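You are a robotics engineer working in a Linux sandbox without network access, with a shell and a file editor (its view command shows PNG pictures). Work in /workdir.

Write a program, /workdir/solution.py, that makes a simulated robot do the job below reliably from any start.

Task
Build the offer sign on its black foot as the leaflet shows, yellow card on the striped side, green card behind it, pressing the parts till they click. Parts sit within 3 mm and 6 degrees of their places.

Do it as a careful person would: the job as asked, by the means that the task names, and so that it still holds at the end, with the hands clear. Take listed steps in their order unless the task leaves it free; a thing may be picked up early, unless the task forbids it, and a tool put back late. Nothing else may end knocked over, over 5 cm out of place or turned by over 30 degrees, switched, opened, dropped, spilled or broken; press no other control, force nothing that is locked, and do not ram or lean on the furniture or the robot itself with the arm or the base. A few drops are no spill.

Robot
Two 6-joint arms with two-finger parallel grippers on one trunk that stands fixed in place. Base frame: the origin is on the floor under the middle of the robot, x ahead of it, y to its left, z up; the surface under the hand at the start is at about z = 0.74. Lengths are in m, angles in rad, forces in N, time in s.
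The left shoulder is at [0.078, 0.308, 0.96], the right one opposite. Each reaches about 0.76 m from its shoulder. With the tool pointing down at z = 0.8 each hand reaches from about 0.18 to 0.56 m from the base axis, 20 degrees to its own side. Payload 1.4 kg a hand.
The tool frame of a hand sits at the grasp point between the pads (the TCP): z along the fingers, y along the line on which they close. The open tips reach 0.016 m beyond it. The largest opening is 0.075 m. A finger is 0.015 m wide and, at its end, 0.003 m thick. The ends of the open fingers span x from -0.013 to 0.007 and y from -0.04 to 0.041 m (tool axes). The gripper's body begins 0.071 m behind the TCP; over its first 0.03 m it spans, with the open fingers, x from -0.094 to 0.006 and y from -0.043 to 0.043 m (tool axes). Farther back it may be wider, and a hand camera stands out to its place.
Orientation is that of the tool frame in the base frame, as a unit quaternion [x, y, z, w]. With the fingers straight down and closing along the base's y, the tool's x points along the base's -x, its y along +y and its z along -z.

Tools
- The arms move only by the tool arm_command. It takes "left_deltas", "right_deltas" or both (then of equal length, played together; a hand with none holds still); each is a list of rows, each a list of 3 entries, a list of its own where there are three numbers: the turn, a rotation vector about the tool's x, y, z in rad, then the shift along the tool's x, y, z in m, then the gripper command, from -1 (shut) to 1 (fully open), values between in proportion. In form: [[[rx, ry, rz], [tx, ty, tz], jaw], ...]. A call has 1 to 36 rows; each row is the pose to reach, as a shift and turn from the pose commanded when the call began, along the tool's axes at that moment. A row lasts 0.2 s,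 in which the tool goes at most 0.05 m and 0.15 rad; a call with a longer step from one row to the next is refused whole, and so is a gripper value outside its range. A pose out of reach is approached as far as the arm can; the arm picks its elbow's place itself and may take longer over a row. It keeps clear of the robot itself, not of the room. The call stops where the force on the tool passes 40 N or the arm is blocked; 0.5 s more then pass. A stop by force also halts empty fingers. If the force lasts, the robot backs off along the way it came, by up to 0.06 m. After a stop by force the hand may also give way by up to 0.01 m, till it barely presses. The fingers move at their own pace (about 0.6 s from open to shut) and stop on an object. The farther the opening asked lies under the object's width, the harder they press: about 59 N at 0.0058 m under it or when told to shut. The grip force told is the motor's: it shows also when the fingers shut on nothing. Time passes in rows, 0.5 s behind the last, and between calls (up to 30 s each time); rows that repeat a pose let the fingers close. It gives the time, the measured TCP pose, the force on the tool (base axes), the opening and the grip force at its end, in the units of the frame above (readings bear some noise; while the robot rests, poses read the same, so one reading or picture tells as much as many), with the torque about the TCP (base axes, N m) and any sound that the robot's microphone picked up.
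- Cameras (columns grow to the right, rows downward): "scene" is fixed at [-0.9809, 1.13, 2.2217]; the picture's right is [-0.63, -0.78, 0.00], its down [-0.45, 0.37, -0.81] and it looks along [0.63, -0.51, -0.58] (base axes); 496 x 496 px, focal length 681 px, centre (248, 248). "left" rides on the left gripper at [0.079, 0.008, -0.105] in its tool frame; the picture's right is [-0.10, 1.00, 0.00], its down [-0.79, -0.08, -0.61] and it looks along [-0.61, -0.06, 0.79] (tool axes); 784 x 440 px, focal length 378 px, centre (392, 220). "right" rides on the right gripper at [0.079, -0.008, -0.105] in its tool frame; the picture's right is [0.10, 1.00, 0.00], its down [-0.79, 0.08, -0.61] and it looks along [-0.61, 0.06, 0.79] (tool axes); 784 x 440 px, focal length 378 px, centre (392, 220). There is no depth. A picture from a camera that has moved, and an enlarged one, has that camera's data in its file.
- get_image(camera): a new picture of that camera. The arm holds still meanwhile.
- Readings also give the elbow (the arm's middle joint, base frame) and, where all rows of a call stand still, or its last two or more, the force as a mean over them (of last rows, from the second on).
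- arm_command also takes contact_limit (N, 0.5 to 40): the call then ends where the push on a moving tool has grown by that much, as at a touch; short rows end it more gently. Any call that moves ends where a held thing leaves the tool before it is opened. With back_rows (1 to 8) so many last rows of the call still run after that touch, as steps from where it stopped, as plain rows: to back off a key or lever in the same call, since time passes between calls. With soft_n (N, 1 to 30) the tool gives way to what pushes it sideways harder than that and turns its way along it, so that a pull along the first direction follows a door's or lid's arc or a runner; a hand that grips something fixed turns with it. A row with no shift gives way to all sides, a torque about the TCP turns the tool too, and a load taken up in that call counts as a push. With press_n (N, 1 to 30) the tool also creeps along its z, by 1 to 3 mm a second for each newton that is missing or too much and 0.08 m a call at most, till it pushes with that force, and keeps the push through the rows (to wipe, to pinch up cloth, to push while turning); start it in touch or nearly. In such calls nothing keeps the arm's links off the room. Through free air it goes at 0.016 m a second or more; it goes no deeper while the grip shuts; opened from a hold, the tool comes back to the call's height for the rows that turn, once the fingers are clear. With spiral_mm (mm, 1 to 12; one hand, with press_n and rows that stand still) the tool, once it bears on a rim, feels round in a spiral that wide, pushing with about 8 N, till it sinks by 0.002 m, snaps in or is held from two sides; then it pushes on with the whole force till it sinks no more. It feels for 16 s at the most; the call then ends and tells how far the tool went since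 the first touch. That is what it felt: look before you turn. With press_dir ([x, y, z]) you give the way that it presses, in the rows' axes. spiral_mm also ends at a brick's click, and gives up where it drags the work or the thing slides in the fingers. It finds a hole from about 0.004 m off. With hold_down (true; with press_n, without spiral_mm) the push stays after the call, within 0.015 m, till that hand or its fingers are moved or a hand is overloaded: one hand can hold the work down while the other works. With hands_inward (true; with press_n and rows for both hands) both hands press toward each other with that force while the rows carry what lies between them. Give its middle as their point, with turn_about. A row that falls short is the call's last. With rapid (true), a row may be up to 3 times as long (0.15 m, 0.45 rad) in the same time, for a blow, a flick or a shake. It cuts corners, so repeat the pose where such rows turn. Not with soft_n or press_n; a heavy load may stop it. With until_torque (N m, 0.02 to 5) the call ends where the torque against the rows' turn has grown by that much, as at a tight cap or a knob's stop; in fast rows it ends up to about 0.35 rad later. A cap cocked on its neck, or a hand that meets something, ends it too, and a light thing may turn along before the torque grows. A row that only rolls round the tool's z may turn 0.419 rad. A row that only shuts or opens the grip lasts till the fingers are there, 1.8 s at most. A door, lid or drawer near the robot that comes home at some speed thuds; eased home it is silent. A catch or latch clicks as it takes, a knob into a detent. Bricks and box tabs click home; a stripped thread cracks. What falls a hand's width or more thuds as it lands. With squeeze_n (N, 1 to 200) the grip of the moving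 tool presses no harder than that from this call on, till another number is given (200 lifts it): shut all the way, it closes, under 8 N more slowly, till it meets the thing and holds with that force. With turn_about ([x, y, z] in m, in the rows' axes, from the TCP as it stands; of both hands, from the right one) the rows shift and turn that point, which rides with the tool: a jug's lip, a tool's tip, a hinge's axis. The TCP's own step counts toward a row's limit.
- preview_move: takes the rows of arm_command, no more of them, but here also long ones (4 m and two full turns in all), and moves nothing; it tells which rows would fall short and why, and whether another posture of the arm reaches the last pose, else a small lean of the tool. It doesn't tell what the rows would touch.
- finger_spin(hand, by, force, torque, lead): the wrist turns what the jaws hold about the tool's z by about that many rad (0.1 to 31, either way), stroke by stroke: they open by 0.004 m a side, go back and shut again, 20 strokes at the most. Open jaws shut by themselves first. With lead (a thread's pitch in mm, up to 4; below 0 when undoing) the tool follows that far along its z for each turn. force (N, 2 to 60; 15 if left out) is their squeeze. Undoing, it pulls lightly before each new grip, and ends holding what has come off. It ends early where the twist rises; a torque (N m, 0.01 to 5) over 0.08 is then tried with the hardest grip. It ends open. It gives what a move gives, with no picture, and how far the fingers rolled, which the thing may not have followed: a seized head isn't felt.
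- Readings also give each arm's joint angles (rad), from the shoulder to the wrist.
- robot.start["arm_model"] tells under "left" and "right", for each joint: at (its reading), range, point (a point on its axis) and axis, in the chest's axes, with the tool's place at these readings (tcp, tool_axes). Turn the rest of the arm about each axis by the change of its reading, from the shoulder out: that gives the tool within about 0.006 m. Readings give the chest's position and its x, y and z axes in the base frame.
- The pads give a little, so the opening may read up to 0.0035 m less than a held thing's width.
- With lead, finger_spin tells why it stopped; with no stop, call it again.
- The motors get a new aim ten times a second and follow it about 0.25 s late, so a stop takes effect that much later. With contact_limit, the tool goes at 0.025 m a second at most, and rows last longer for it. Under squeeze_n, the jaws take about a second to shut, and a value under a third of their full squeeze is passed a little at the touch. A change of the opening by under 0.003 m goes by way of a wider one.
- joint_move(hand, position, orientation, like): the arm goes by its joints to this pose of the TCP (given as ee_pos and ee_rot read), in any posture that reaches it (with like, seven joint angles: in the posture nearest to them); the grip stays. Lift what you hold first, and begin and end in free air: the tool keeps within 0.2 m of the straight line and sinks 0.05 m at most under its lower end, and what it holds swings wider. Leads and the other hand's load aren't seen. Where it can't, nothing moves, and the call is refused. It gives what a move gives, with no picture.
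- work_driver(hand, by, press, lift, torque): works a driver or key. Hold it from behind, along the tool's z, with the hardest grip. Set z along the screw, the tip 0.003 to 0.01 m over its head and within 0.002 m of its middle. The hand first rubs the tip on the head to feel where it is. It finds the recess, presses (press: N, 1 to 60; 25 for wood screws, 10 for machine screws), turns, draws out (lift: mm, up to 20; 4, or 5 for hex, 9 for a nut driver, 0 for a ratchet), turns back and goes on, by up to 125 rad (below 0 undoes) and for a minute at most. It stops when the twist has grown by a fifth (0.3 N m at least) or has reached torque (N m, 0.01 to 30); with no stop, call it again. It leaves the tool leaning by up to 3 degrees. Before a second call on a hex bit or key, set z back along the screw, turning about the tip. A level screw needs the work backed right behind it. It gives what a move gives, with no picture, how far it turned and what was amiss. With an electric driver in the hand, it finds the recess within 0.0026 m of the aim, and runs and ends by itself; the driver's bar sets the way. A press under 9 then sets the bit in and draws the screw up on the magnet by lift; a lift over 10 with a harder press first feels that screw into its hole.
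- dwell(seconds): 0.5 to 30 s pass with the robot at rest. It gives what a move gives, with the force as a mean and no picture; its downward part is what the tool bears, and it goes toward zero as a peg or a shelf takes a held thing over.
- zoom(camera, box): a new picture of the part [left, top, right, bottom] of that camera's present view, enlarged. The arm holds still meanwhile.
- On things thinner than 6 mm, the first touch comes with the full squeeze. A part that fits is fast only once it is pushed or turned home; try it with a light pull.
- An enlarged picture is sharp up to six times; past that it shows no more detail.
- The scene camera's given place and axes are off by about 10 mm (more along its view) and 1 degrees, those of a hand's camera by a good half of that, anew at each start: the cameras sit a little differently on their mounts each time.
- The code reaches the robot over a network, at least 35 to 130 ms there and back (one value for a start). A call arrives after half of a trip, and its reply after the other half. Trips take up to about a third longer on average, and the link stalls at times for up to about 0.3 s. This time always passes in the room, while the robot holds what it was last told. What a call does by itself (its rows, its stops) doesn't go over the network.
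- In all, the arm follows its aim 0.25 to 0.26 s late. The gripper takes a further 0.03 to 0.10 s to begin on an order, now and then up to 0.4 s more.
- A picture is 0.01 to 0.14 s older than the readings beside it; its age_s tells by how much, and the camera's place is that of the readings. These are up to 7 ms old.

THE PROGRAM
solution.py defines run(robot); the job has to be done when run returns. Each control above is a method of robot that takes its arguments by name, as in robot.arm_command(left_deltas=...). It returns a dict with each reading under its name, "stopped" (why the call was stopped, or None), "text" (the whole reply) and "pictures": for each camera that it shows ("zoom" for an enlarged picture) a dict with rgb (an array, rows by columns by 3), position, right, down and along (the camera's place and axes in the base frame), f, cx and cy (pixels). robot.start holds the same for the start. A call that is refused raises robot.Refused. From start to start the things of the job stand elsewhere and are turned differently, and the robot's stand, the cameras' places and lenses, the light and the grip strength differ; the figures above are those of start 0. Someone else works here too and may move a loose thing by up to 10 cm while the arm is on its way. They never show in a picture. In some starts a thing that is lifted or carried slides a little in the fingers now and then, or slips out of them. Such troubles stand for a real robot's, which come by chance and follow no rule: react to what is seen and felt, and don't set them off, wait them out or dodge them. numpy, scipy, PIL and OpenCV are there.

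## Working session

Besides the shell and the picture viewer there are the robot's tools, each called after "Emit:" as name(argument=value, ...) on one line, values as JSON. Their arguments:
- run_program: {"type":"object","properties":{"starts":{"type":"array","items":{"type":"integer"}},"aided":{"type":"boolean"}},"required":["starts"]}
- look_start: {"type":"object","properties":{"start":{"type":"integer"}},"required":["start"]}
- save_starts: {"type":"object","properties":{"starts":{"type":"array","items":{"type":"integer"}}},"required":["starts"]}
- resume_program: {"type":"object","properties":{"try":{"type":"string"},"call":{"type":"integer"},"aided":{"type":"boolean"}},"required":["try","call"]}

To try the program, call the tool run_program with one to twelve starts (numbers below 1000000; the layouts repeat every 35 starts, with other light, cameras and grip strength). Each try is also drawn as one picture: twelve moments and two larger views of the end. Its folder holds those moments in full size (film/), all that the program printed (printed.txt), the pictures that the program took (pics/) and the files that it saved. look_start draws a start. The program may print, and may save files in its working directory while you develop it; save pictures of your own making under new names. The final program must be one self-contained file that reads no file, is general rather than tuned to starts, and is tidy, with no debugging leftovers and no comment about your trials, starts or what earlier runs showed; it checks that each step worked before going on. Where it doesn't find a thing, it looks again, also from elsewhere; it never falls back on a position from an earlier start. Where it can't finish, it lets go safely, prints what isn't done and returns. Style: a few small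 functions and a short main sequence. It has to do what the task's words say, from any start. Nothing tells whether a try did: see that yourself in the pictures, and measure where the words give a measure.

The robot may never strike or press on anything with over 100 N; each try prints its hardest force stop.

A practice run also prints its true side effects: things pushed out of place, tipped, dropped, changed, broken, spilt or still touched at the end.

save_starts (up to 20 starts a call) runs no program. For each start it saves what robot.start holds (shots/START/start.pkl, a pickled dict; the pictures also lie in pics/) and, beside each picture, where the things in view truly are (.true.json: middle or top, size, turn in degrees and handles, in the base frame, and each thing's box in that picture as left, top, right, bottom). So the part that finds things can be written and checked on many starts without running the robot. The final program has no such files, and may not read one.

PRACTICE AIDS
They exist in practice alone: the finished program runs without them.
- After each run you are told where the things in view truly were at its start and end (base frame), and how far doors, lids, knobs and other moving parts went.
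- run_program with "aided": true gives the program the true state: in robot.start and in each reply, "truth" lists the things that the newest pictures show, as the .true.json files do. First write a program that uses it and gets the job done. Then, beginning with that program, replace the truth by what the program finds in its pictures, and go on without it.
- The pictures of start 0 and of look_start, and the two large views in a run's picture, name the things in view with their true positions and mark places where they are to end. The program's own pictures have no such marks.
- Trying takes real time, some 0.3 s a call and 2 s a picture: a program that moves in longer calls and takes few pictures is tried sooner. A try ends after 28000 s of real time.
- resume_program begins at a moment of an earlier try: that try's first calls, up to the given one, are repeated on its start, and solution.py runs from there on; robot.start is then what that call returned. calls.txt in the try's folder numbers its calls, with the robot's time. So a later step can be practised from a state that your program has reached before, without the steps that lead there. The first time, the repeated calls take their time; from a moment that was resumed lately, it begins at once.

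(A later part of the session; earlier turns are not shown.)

```bash
cd /workdir; pgrep -af mkfall; wc -l src/*.py; ls runs | tail -20
```

```text
   162 src/a_geom.py
   125 src/b_shape.py
   112 src/c_parts.py
   190 src/d_see.py
   128 src/e_world.py
   201 src/f_rig.py
   225 src/g_find.py
   347 src/h_plan.py
   471 src/i_job.py
  1961 total
055_start213
055_start214
055_start215
055_start216
055_start217
055_start218
055_start219
055_start220
055_start221
056_start222
056_start223
056_start224
056_start225
056_start226
056_start227
056_start228
056_start229
057_start230
057_start231
058_start231
```

```bash
cd /workdir; cat src/g_find.py src/h_plan.py
```

```text
# ---------------------------------------------------------------- finding things

# Bounds on log(red/green), log(green/blue) and log(green), all against the table's.
COLOURS = {'yellow': ((-0.3, 0.5, -0.4), (0.08, 9, 9)), 'white': ((-0.33, -0.4, 0.03), (-0.1, -0.13, 9)), 'red': ((0.5, -0.5, -9), (9, 0.2, 9)),
           'orange': ((0.22, 0.3, -9), (9, 9, 9)), 'green': ((-9, -0.02, -0.8), (-0.35, 9, 9)), 'black': ((-0.6, -0.7, -9), (-0.05, -0.1, -0.55)),
           'table': ((-0.12, -0.15, -0.8), (0.12, 0.2, 0.35))}
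HUES = dict(zip(PARTS, ('black', 'white', 'red', 'black', 'green', 'yellow', 'white', 'orange')))
# By which patch a thing is spotted: its colour, its middle (mm) and its usual area as seen (square mm).
BEACONS = {'foot': ('yellow', (0, -32, 12), 450), 'arrow': ('red', (18, 0, 12), 1000), 'star': ('orange', (0, 0, 30), 1100),
           'block': ('green', (0, -58, 42), 1500), 'rail': ('white', (0, 0, 10), 2000), 'stem': ('white', (0, 0, 83), 200)}
# Where the hands look from: x, y to the hand's own side, z, yaw inward and tilt.
LOOKOUTS = ((0.27, 0.14, 1.04, 10, 12), (0.23, 0.15, 1.0, 12, -3), (0.31, 0.14, 1.09, 8, 24), (0.3, 0.33, 1.05, 30, 15),
            (0.38, 0.13, 1.03, -5, 15), (0.3, 0.3, 1.03, -10, 8), (0.42, 0.28, 1.03, 50, 15), (0.25, 0.3, 1.0, 30, -3))
ON_TABLE = spread(1, 1, 0.3, 0.1, 0.1, 1)
STANDING = spread(12, 12, 0.3, 0.1, 0.1, 10)
FALLEN = spread(6, 6, 8, 6, 6, 6)


def colour_masks(picture):
    level = np.log(picture.rgb + 4)
    hue = np.dstack([level[..., 0] - level[..., 1], level[..., 1] - level[..., 2], level[..., 1]])
    brown = hue[((hue[..., :2] > (0.06, 0.1)) & (hue[..., :2] < (0.45, 0.6))).all(2) & (hue[..., 2] > 3.5)]
    if len(brown) > 500:
        hue -= np.median(brown[brown[:, 2] > np.percentile(brown[:, 2], 75) - 0.35], 0)
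    return {name: ((hue > low) & (hue < high)).all(2) for name, (low, high) in COLOURS.items()}


def patches(rig, picture, masks, name):
    """Where patches of the thing's colour and size lie, likeliest first."""
    colour, middle, usual = BEACONS[name]
    camera, known = rig.world.where(picture.side + ' camera'), placed(rig.world.scene(name))
    mask = cv2.morphologyEx(masks[colour].astype(np.uint8), cv2.MORPH_CLOSE, np.ones((3, 3)))
    _, _, stats, centres = cv2.connectedComponentsWithStats(mask)
    found = []
    for count, ray in zip(stats[1:, 4], picture.rays(centres[1:]) @ camera[:3, :3].T):
        depth = (TABLE + middle[2] * MM - camera[2, 3]) / min(ray[2], -0.01)
        place, odd = camera[:3, 3] + depth * ray, abs(np.log(count * (depth / picture.f / MM) ** 2 / usual))
        if odd < 1.7 and 0.14 < place[0] < 0.8 and abs(place[1]) < 0.5 and not hidden(place[None], camera[:3, 3], known, 1 * MM)[0]:
            found.append((odd, place))
    return [place for _, place in sorted(found, key=lambda item: item[0])[:8]]


def ground_points(camera, picture, pixels, height=0.0):
    """Where the rays through these pixels come down to this height over the table."""
    rays = picture.rays(pixels) @ camera[:3, :3].T
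    return camera[:3, 3] + rays * (TABLE + height - camera[2, 3]) / np.minimum(rays[..., 2:], -0.01)


def strays(rig, picture, masks, name, near):
    """The pixels of the largest patches of the part's colour near that place that belong to no known thing."""
    world, square = rig.world, np.ones((3, 3))
    camera, bare = world.where(picture.side + ' camera'), masks['table'].astype(np.uint8)
    top = cv2.fillConvexPoly(np.zeros_like(bare), cv2.convexHull(np.argwhere(cv2.erode(bare, square, iterations=4))[:, ::-1].astype(np.int32)), 1)
    y, x = np.nonzero(cv2.dilate(top, square, iterations=12) & masks[HUES[name]])
    points = ground_points(camera, picture, np.c_[x, y])
    known = placed(world.scene('block', *['foot'] * (name != 'frame'))) + world.arm(picture.side)[:3] + world.arm(OTHER[picture.side]) + rig.room[2:]
    known += [(STRIPE, T) for thing, T in world.scene().items() if thing == 'foot']
    keep = norm(points[:, :2] - near[:2]) < 0.35
    keep[keep] = ~hidden(points[keep], camera[:3, 3], known, 3 * MM)
    mask = np.zeros_like(bare)
    mask[y[keep], x[keep]] = 1
    mask = cv2.morphologyEx(mask, cv2.MORPH_OPEN, square[:2, :2])
    count, labels = cv2.connectedComponents(cv2.dilate(mask, square, iterations=3))
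    found = [np.argwhere((labels == k) & (mask > 0))[:, ::-1] for k in range(1, count)]
    return sorted([patch for patch in found if len(patch) > 80], key=lambda patch: norm(ground_points(camera, picture, patch.mean(0))[:2] - near[:2]) - 0.003 * len(patch) ** 0.5)[:3]


def lying_poses(rig, picture, masks, name, patch):
    """Poses, found by a random search, in which the part would rest on something and cover the patch but no bare table."""
    shape, random, camera = SHAPES[name], np.random.default_rng(0), rig.world.where(picture.side + ' camera')
    dots = np.vstack([shape.corners[ConvexHull(shape.corners).vertices], random.choice(shape.dots, 50)]) - shape.centre
    ways = np.array([(np.cos(a), np.sin(a)) for a in np.arange(24) * 15 * DEG]).T
    extents = random.choice(patch, 60) @ ways
    inland = cv2.distanceTransform(cv2.erode(masks['table'].astype(np.uint8), np.ones((2, 2))), cv2.DIST_L2, 3)
    outside = np.ones(inland.shape, np.uint8)
    outside[patch[:, 1], patch[:, 0]] = 0
    offshore, coloured = cv2.distanceTransform(outside, cv2.DIST_L2, 3), dots[:, 2] + shape.centre[2] < (CARD_BAND * MM if name in CARDS else 1)
    props = placed({thing: T for thing, T in rig.world.scene().items() if thing in ('foot', 'block')})

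    def judge(guesses):
        turned = dots @ Rotation.from_quat(guesses[:, :4]).as_matrix().transpose(0, 2, 1)
        lift = guesses[:, 6].clip(0, 0.025)
        height = lift - turned[..., 2].min(1)
        middles = ground_points(camera, picture, guesses[:, 4:6], height[:, None])
        points = turned + middles[:, None]
        afloat = np.min([lift] + [prop.distance(apply(inv(T), points.reshape(-1, 3))).reshape(len(lift), -1).min(1) for prop, T in props], 0)
        at = picture.pixels(apply(inv(camera), points)).clip(0, picture.size - 1)
        x, y = np.round(at).astype(int).transpose(2, 0, 1)
        spilt = inland[y, x].clip(0, 15).mean(1) + offshore[y, x][:, coloured].clip(0, 8).mean(1)
        left_out = (extents - (at @ ways).max(1)[:, None]).max(2)
        return spilt + 2 * left_out.clip(0, 15).mean(1) + 4 * height + 100 * abs(afloat), middles
    guesses = np.c_[unit(random.normal(size=(1500, 4))), random.normal(patch.mean(0), 10, (1500, 2)), random.normal(0, 0.015, 1500)]
    costs = judge(guesses)[0]
    for step in np.geomspace(1, 0.08, 70):
        trials = guesses + step * random.normal(size=guesses.shape) * (0.12, 0.12, 0.12, 0.12, 8, 8, 0.005)
        trial_costs = judge(trials)[0]
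        guesses, costs = np.where((trial_costs < costs)[:, None], trials, guesses), np.minimum(costs, trial_costs)
        best = np.argsort(costs)[:max(150, int(0.95 * len(costs)))]
        guesses, costs = guesses[best], costs[best]
    poses = []
    for guess, middle in zip(guesses, judge(guesses)[1]):
        T = pose(middle, Rotation.from_quat(guess[:4]).as_rotvec()) @ pose(-shape.centre)
        if len(poses) < 40 and all(gap(T @ turn, other)[1] > 8 * DEG for other in poses for turn in PARTS[name].turns):
            poses.append(T)
    return poses


def likely_poses(rig, picture, masks, name):
    """Groups of poses at which to look for the thing, each with its slack."""
    world, last, groups = rig.world, rig.last_seen.get(name), []
    if name in BEACONS:
        yaws = np.arange(0, 360 / (len(PARTS[name].turns) if name in PARTS else 1), 15) * DEG
        groups += [([yawed(yaw, place) @ pose(-np.array(BEACONS[name][1]) * MM) for yaw in yaws], STANDING) for place in patches(rig, picture, masks, name)]
    if name not in STEPS and last is not None:
        steps = np.arange(-2, 3)
        groups.append(([pose((0.045 * x, 0.045 * y, 0)) @ last @ yawed(15 * DEG * turn) for x, y, turn in itertools.product(steps, steps, steps)], STANDING))
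    if name in STEPS and last is not None:
        groups += [(lying_poses(rig, picture, masks, name, patch), FALLEN) for patch in strays(rig, picture, masks, name, last[:3, 3])]
        homes = [(PARTS[name].mate, PARTS[name].seat)] + [('block', pose(place)) for thing, (place, _) in ON_BLOCK.items() if thing == name]
        groups += [([world.where(base) @ local], FALLEN / 2) for base, local in homes if base in world.scene()]
    return groups


def has_hue(wide, masks, name, fit):
    """Whether the wide picture shows the thing's colour along the inside of this fit's outline."""
    outline = fit.outline
    x, y = np.round(wide.pixels(outline.picture.rays(outline.pixels)) - 2 * outline.normals).astype(int).clip(0, wide.size - 1).T
    log('    hue', name, round(fit.quality, 2), round(fit.share, 2), name in HUES and round(masks[HUES[name]][y, x].mean(), 2))  #D
    return name not in HUES or masks[HUES[name]][y, x].mean() > 0.15


def arrow_upside_down(fit):
    """The arrow's shape is the same either way up, but only its front bears a label."""
    facing = unit(inv(fit.T)[:3, 3])[1]
    x, z = np.mgrid[22:42, 8:15]
    green = fit.outline.picture.colours(fit.outline.picture.pixels(apply(fit.T, np.dstack([x, 0 * x, z]) * MM)))[..., 1]
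    log('  label', round(facing, 2), round(np.log(green + 10).std(), 2), round(fit.share, 2))  #D
    return fit.share > 0.9 and abs(facing) > 0.3 and (np.log(green + 10).std() > 0.2) == (facing > 0)


def recognise(rig, picture, name, starts, slack, fitting):
    """The fitting fit of the thing near any of these poses that most edges speak for, and the pose that it began from."""
    world, camera, ranked, fits = rig.world, picture.side + ' camera', [], []
    screens = rig.screens(picture.side, name)
    for T in starts:
        world.put(name, None, T, slack)
        seen, doubt, _ = world.between(camera, name)
        outline = Outline(picture, SHAPES[name], seen, screens)
        if outline.count > 20 and outline.share > 0.5:
            ranked.append((guesses(picture, outline, seen, doubt, most=3)[0][0], T))
    for _, T in sorted(ranked, key=lambda item: -item[0])[:5 if slack is STANDING else 12]:
        world.put(name, None, T, slack)
        fits.append((rig.fit(picture, name), T))
    world.forget(name)
    return max([(fit, T) for fit, T in fits if fit and fit.share > 0.6 and fitting(fit)], key=lambda item: (item[0].score - 0.4) * item[0].outline.count, default=(None, None))


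def spot(rig, picture, masks, name):
    """Tries the thing's likely poses in the picture, and the best of them again in enlarged ones."""
    world, side, shape, tried, checked = rig.world, picture.side, SHAPES[name], [], []
    fitting = functools.partial(has_hue, picture, masks, name)
    for starts, slack in likely_poses(rig, picture, masks, name):
        fit, T = recognise(rig, picture, name, starts, slack, fitting)
        log('  patch', name, len(starts), starts[0][:3, 3].round(3), fit and (round(fit.quality, 2), round(fit.share, 2)))  #D
        if fit and fit.quality > GOOD_FIT - 0.05:
            tried.append((fit.score, [start for start in starts if slack is FALLEN or gap(start, T)[0] < 0.08], slack, world.where(side + ' camera') @ fit.T))
    for _, starts, slack, T in sorted(tried, key=lambda item: -item[0])[:3]:
        close = rig.shoot(side, apply(T, (shape.corners - shape.centre) * 1.3 + shape.centre))
        fit, _ = recognise(rig, close, name, starts + [T], slack, fitting)
        log('  close', name, len(starts), fit and (round(fit.quality, 2), round(fit.share, 2)))  #D
        if fit and fit.quality > GOOD_FIT + 0.06:
            checked.append((fit.quality + 0.03 * (slack is STANDING), fit, slack))
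            if name not in rig.last_seen or fit.quality > 0.72:
                break
    if checked:
        _, fit, slack = max(checked, key=lambda item: item[0])
        T = world.where(side + ' camera') @ fit.T
        if slack is STANDING:
            T = yawed(np.arctan2(T[1, 0], T[0, 0]), (*T[:2, 3], TABLE))
        if name == 'arrow' and name in rig.last_seen and arrow_upside_down(fit):
            T = T @ pose(2 * shape.centre * UP, (np.pi, 0, 0))
        world.put(name, None, T, 2 * slack)
        if not rig.measure([fit.outline.picture], name):
            world.forget(name)


def find(rig, names):
    """Looks from one lookout after the other, with each hand at least once, until these things are found."""
    world = rig.world
    for name in names:
        rig.lose(name)
    for x, y, z, yaw, tilt in LOOKOUTS:
        for side, s in (('right', -1), ('left', 1)):
            lookout = solve_arm(side, pointing((x, s * y, z), -s * yaw * DEG, tilt * DEG))
            if clearance(world.arm(side, lookout, OPEN), placed(world.scene()) + rig.obstacles()) < 0.015:
                continue
            if clearance(world.arm(side, lookout), world.arm(OTHER[side]), 0.05) < 0.04:
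                rig.travel(OTHER[side], HOME[OTHER[side]])
            rig.travel(side, lookout)
            rig.grip(side, 0.0 if rig.held(side) else OPEN)
            picture = rig.shoot(side)
            masks = colour_masks(picture)
            rig.views.append((picture, masks['table'], world.joints[side]))
            for name in BEACONS:
                if name in world.scene() and (fit := rig.fit(picture, name)) and fit.share > 0.7:
                    rig.measure([picture], name)
            for name in names:
                if name not in world.base:
                    spot(rig, picture, masks, name)
        if len(rig.views) >= 4 and all(name in world.base for name in names):
            return
    raise Trouble('could not find the ' + ' and the '.join(name for name in names if name not in world.base))


def open_table(rig, points):
    """Which of these points were seen to be bare table, or lie behind a known thing."""
    world, bare = rig.world, np.zeros(len(points), bool)
    for picture, mask, q in rig.views:
        camera = world.true_links(picture.side, q)[-1] @ world.local[picture.side + ' camera']
        at = picture.pixels(apply(inv(camera), points))
        x, y = np.round(at).astype(int).clip(0, picture.size - 1).T
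        bare |= picture.inside(at) & (mask[y, x] | hidden(points, camera[:3, 3], placed(world.scene()), 4 * MM))
    return bare


# ---------------------------------------------------------------- planning

JAW_ROOM = 0.022
ARM_ROOM = 0.015
WAY_IN = 0.055
# goal, turn: where the part can be set in this grip, if anywhere, and in which symmetric turn; axial: the hand comes along its fingers.
Grasp = collections.namedtuple('Grasp', 'cost name side grip width turn goal axial', defaults=(None, None, None, np.eye(4), None, False))


def shortened(path, is_free):
    for k in range(len(path) - 1, 0, -1):
        if k == 1 or is_free([path[0], path[k]]):
            return path[:1] + shortened(path[k:], is_free)
    return path


def explore(trees, is_free):
    """Grows two trees of branches, one from each end, by random steps of the joints; gives the way on which they meet, or None."""
< truncated lines 244-336 >
...)[..., None, :, :] @ part.grips.poses
    stretch = (1.1 - rig.world.joints_for(side, raised(tools, part.entry))[..., 2]).clip(0)
    return posture_cost(rig.world, side, tools, max(0.03, part.clear + 0.015)) + 8 * stretch * (MM / part.play) ** 3


def plan_grasp(rig, scene, name, goal, picks=None):
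    """The cheapest way to take a part from where it stands to a goal; its cost is infinite if there is none."""
    part, bodies, best = PARTS[name], placed(scene | {name: goal}), Grasp(np.inf, name)
    for side, costs in (picks or grip_costs(rig, scene, name)).items():
        costs = costs + place_costs(rig, name, side, goal)
        for turn, k in zip(*np.unravel_index(np.argsort(costs, None), costs.shape)):
            if costs[turn, k] >= best.cost:
                break
            grip, width = part.grips.poses[k], part.grips.widths[k]
            cost = costs[turn, k] + crowding_cost(rig, side, raised(goal, part.short) @ part.turns[turn] @ grip, width + 0.012, bodies)
            if cost < best.cost:
                best = Grasp(cost, name, side, grip, width, part.turns[turn], goal)
    return best


def plan_regrasp(rig, name):
    """The cheapest way to hold a part where it sits."""
    grips, picks = PARTS[name].grips, grip_costs(rig, rig.world.scene(), name)
    side = min(SIDES, key=lambda side: picks[side].min())
    k = np.argmin(picks[side])
    return Grasp(picks[side][k], name, side, grips.poses[k], grips.widths[k])


def seat_on(foot, name):
    part = PARTS[name]
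    return foot if name == 'foot' else seat_on(foot, part.mate) @ part.seat


def free_spots(rig, scene, name):
    """Upright poses on the bare table with room round the part, and how crowded each is."""
    shape, others = SHAPES[name], placed({other: T for other, T in scene.items() if other != name})
    x, y = np.mgrid[0.15:0.7:0.005, -0.45:0.45:0.005]
    cells = np.stack([x, y, np.full_like(x, TABLE)], -1)
    points = cells.reshape(-1, 3)
    bare = cv2.medianBlur(open_table(rig, points).reshape(x.shape).astype(np.uint8), 5)
    free = cv2.distanceTransform(np.pad(bare, 1), cv2.DIST_L2, 3)[1:-1, 1:-1] * 0.005 + 0.01
    for other, T in others:
        hull = cv2.convexHull(np.round((apply(T, other.corners)[:, 1::-1] - cells[0, 0, 1::-1]) / 0.005).astype(np.int32))
        free = np.minimum(free, cv2.distanceTransform(cv2.fillConvexPoly(np.ones_like(bare), hull, 0), cv2.DIST_L2, 3) * 0.005)
    spots = np.array([yawed(yaw * DEG, cell) for cell in cells[20:80:3, 30:150:3].reshape(-1, 3) for yaw in range(0, 360, 15)])
    (x0, y0, _), (x1, y1, _) = shape.corners.min(0), shape.corners.max(0)
    cover = np.array([(a, b, 0, 1) for a in np.linspace(x0, x1, 7) for b in np.linspace(y0, y1, 5)])
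    at = np.round(((spots @ cover.T)[:, :2] - cells[0, 0, :2, None]) / 0.005).astype(int)
    least = free[at[:, 0].clip(0, x.shape[0] - 1), at[:, 1].clip(0, x.shape[1] - 1)].min(1)
    return spots[least > 0.022], 8 * np.exp(-least[least > 0.022] / 0.02)


def in_the_way(scene, name, goal):
    """Whether something stands in the straight, low way of the part to the goal."""
    start, others = raised(scene[name], 0.02), placed({other: T for other, T in scene.items() if other != name})
    step = to_twist(inv(scene[name]) @ goal)
    return clearance([(SHAPES[name], start @ from_twist(step * share)) for share in np.linspace(0.1, 0.9, 9)], others) < 0.015


def plan_foot(rig):
    """A move of the foot to where all parts are easiest to set, or None if it may as well stay."""
    scene = rig.world.scene()
    picks = {name: grip_costs(rig, scene, name) for name in PARTS}
    spots, costs = free_spots(rig, scene, 'foot')
    costs += 8 * norm(spots[:, :2, 3] - scene['foot'][:2, 3]) + 15 * norm(spots[:, :2, 3] - (0.4, 0))
    shortlist = np.argsort(costs)[:1200]
    spots, costs = spots[shortlist], costs[shortlist]
    rough = costs.copy()
    for name in PARTS:
        by_hand = [(picks[name][side] + place_costs(rig, name, side, seat_on(spots, name))).min((1, 2)) for side in SIDES]
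        rough += np.minimum(np.min(by_hand, 0), 200 if name == 'foot' else 25)

    def building_cost(foot):
        now, total = scene | {'foot': foot}, 0.0
        for name in STEPS:
            total += min(plan_grasp(rig, now, name, seat_on(foot, name)).cost, 25 if name in BEACONS else 60)
            now[name] = seat_on(foot, name)
            if name == 'frame':
                total += min(plan_grasp(rig, now, name, now[name]).cost, 60)
        return total
    best = (building_cost(scene['foot']) + 15 * norm(scene['foot'][:2, 3] - (0.4, 0)) - 3, None)
    log('  foot stays', round(best[0], 1))  #D
    for _ in range(min(6, len(spots))):
        k = np.argmin(rough)
        move = plan_grasp(rig, scene, 'foot', spots[k], picks['foot'])
        total = costs[k] + move.cost + building_cost(spots[k]) + 12 * in_the_way(scene, 'foot', spots[k])
        log('  foot to', spots[k][:2, 3].round(3), round(np.arctan2(spots[k][1, 0], spots[k][0, 0]) / DEG), round(rough[k], 1), round(total, 1))  #D
        best = min(best, (total, move), key=lambda item: item[0])
        rough[(norm(spots[:, :3, 3] - spots[k, :3, 3]) < 0.04) & (spots[:, :3, 0] @ spots[k, :3, 0] > 0.9)] = np.inf
    return best[1]


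def plan_shift(rig, name, seat):
    """A move of the part to a spot on the table from which it can be taken and set in one grip, or None."""
    scene, grips = rig.world.scene(), PARTS[name].grips
    picks, (spots, costs) = grip_costs(rig, scene, name), free_spots(rig, scene, name)
    shortlist = np.argsort(costs + 15 * norm(spots[:, :2, 3] - (0.4, 0)))[:1200]
    spots, costs, best = spots[shortlist], costs[shortlist], (40, None)
    there = [(picks[side] + place_costs(rig, name, side, spots)).min((1, 2)) for side in SIDES]
    onward = [(grips.costs + posture_cost(rig.world, side, spots[:, None] @ grips.poses, 0.03) + place_costs(rig, name, side, seat).min(0)).min(1) for side in SIDES]
    for k in np.argsort(costs + np.min(there, 0) + np.min(onward, 0))[:36:3]:
        move = plan_grasp(rig, scene, name, spots[k], picks)
        if costs[k] + move.cost < best[0]:
            best = min(best, (costs[k] + move.cost + 2 * plan_grasp(rig, scene | {name: spots[k]}, name, seat).cost, move), key=lambda item: item[0])
    log('NOTE shift', round(best[0], 1), best[1] and best[1].goal[:2, 3].round(3))  #D
    return best[1]


def plan_meeting(rig, giver, seat):
    """Where the part in the giver's grasp is best handed over, and the other hand's grasp: one that can set it, if there is any."""
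    world, name, part, side = rig.world, giver.name, PARTS[giver.name], OTHER[giver.side]
    random, scene = np.random.default_rng(len(rig.tried)), placed(world.scene(name))
    places = np.tile(np.eye(4), (12000, 1, 1))
    places[:, :3, :3] = Rotation.from_quat(random.normal(size=(len(places), 4))).as_matrix()
    places[:, :3, 3] = random.uniform((0.3, -0.2, 0.88), (0.52, 0.2, 1.15), (len(places), 3))
    places = places @ inv(giver.grip)
    giving = sum(strain(world, giver.side, drawn_back(places @ giver.grip, way)) for way in (0, WAY_IN))
    places, giving = places[giving < 6], giving[giving < 6]
    setting = part.grips.costs + place_costs(rig, name, side, seat)
    options = [Grasp(setting[turn, k], name, side, part.grips.poses[k], part.grips.widths[k], part.turns[turn], seat, True)
               for k, turn in enumerate(setting.argmin(0)) if setting[turn, k] < 25]
    options += [Grasp(30 + cost, name, side, grip, width, axial=True) for grip, width, cost in zip(*vars(part.pinches).values())][::3]
    best = (np.inf, None, None)
    for taker in sorted(options, key=lambda grasp: grasp.cost):
        if taker.cost + 2 > best[0]:
            break
        costs = taker.cost + giving + sum(strain(world, side, drawn_back(places @ taker.grip, way)) for way in (0, WAY_IN))
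        if taker.goal is not None:
            costs += crowding_cost(rig, side, raised(seat, part.short) @ taker.turn @ taker.grip, taker.width + 0.012, scene + placed({name: seat}))
        for k in np.argsort(costs)[:6]:
            if costs[k] < best[0]:
                best = min(best, (costs[k] + meeting_cost(rig, places[k], (giver, taker), scene), places[k], taker), key=lambda item: item[0])
    return best


def meeting_cost(rig, place, grasps, scene):
    """How near two arms that hold a part at this place come to each other and to things, also as either draws back."""
    world, cost, part = rig.world, 0.0, placed({grasps[0].name: place})
    for ways in ((0, 0), (0, WAY_IN), (WAY_IN, 0)):
        stances = [(grasp.side, world.joints_for(grasp.side, drawn_back(place @ grasp.grip, way)), min(OPEN, grasp.width + JAW_ROOM)) for grasp, way in zip(grasps, ways)]
        first, second = (world.arm(*stance) for stance in stances)
        read = [world.arm(*stance, as_read=True) for stance in stances]
        least = min(clearance(first, second), clearance(*read), clearance(first + second + part, scene + rig.room) - 0.01,
                    clearance(read[0][:4] + read[1][:4], rig.room[1:2]) - 0.005, clearance(second[2:], part), 10 * clearance(second[:2], part))
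        if least < 0.006:
            return np.inf
        cost += 6 * np.exp(-least / 0.008)
    return cost


def plan_pinch(rig, name, seat):
    """A way to pick the part up however it lies, such that the other hand can take it over."""
    world, scene, found = rig.world, rig.world.scene(), []
    grips = PARTS[name].pinches + PARTS[name].grips
    rises = (scene[name] @ grips.poses)[:, 2]
    lowest = rises[:, 3] + 0.016 * rises[:, 2] - 0.005 * abs(rises[:, 0]) - np.minimum(OPEN, grips.widths + JAW_ROOM) / 2 * abs(rises[:, 1])
    short = (TABLE + 1.8 * MM - lowest).clip(0) / np.maximum(-rises[:, 2], 0.3)
    grips.poses[:, :3, 3] -= short[:, None] * grips.poses[:, :3, 2]
    bites = short < np.where(abs(rises[:, 1]) < 0.1, 0.014, 0.007)
    for side in SIDES:
        costs = grips.costs + np.where(bites, 400 * short, np.inf) + sum(strain(world, side, drawn_back(scene[name] @ grips.poses, way)) for way in (0, 0.03))
        costs = pick_costs(rig, scene, name, side, grips, costs)
        for k in np.argsort(costs)[:6]:
            if costs[k] < np.inf:
                grasp = Grasp(costs[k], name, side, grips.poses[k], grips.widths[k], axial=True)
                found.append((costs[k] + plan_meeting(rig, grasp, seat)[0], grasp))
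                log('  pinch', side, k // 72, k % 72, round(costs[k], 1), round(found[-1][0], 1))  #D
                if found[-1][0] < costs[k] + 20:
                    break
    cost, grasp = min(found, key=lambda item: item[0], default=(np.inf, Grasp(np.inf, name)))
    return grasp._replace(cost=cost)


def touch_points(name, T):
    """Where fingertips come down on the part to drag it: beside the rail's peg, and near the raised edge of a card that leans."""
    shape, heights = SHAPES[name], apply(T, SHAPES[name].dots)[:, 2]
    uphill = shape.dots[heights > heights.max() - 0.005].mean(0) - shape.core
    for aside in [0.8 * uphill] if name in CARDS else [(-0.02, 0, 0), (0.02, 0, 0)] if name == 'rail' else [0]:
        plumb = apply(T, shape.core + aside) + np.outer(np.linspace(0.05, 0, 100), UP)
        yield plumb[np.argmax(shape.distance(apply(inv(T), plumb)) < 0)]


def drag_line(name, tip, way, others):
    """The way of the fingertips; with a card they go down to the table once they are clear of what it lay on."""
    line = tip + np.outer(np.linspace(0, 1, 5), way)
    low = line * (1, 1, 0) + (TABLE + 0.002) * UP
    clear = np.min([other.distance(apply(inv(T), low)) for other, T in others], 0) > 0.015
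    return np.vstack([tip, np.where(clear[:, None] & (name in CARDS), low, line)[1:]])


def plan_drag(rig, name):
    """A hand, and the stroke in which its shut fingertips drag the part clear of things and into easy reach; None if there is none."""
    world, shape, T = rig.world, SHAPES[name], rig.world.where(name)
    others, grounded = placed(world.scene(name)), raised(T, TABLE + 0.005 - apply(T, shape.corners)[:, 2].min())
    ways, best = [], (np.inf, None)
    for angle, length in itertools.product(np.arange(24) * 15 * DEG, (0.04, 0.07, 0.1)):
        way = apply(yawed(angle), (length, 0, 0))
        if open_table(rig, ((apply(T, shape.corners) + 1.2 * way) * (1, 1, 0) + TABLE * UP)).all():
            squeeze = clearance([(shape, pose(way * share + 3 * MM * UP) @ T) for share in (0.3, 0.6, 1)], others, 0.0)
            ways.append((8 * np.exp(-clearance([(shape, pose(way) @ grounded)], others) / 0.02) - 8000 * squeeze + 30 * norm((T[:3, 3] + way)[:2] - (0.36, 0)), way))
    lines = [(cost, drag_line(name, tip, way, others)) for tip in touch_points(name, T) for cost, way in sorted(ways, key=lambda item: item[0])[:12]]
    for (cost, line), side, yaw, tilt in itertools.product(lines, SIDES, range(-160, 180, 20), (0, 20, 35, 48)):
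        stroke = np.array([drawn_back(pointing(tip, yaw * DEG, tilt * DEG), 0.016) for tip in line])
        if (cost := cost + strain(world, side, stroke[::2]).sum()) < best[0]:
            best = min(best, (cost + sum(crowding_cost(rig, side, tool, 0.0, others) for tool in stroke[::2]), (side, stroke)), key=lambda item: item[0])
    log('NOTE drag', round(best[0], 1), best[1] and (best[1][0], best[1][1][::4, :3, 3].round(3).tolist(), best[1][1][0, :3, 2].round(2)))  #D
    return best[1]


def plan_watch(rig, side, points, across):
    """Joint angles from which that hand's camera sees these points well, across that direction."""
    world, target = rig.world, points.mean(0)
    mount, scene = world.local[side + ' camera'], placed(world.scene())
    others = world.arm(OTHER[side])
    views = []
    for yaw, dip, off, distance in itertools.product(range(-180, 180, 12), (18, 27, 36), (21, 42), (0.27, 0.32, 0.38, 0.45)):
        T = pointing((0, 0, 0), yaw * DEG, (90 - dip - off) * DEG)
        sight = apply(T, (-np.sin(off * DEG), 0, np.cos(off * DEG)))
        T[:3, 3] = target - distance * sight - apply(T, mount[:3, 3])
        cost = 8 * distance + abs(dip - 24) / 20 + 4 * (unit(sight[:2]) @ unit(across[:2])) ** 2
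        views.append((cost, T))
    costs, tools = (np.array(column) for column in zip(*views))
    q = world.joints_for(side, tools)
    costs += np.where(room(q) > 0.08, 0.4 * norm(q - HOME[side]) + 2 * (q[:, 2] < STRETCHED), np.inf)
    best = (np.inf, HOME[side])
    for k in np.argsort(costs):
        if costs[k] >= best[0]:
            break
        arm = world.arm(side, q[k], OPEN)
        if clearance(arm, others, 0.05) > 0.045 and clearance(arm, scene + rig.room) > 0.028:
            eye = apply(arm[2][1], mount[:3, 3])
            cost = costs[k] + 8 * hidden(points + 0.015 * unit(eye - points), eye, arm[:3] + others + scene, 1 * MM).mean()
            if cost < best[0] and find_path(rig, side, q[k]):
                best = (cost, q[k])
    return best[1]
```

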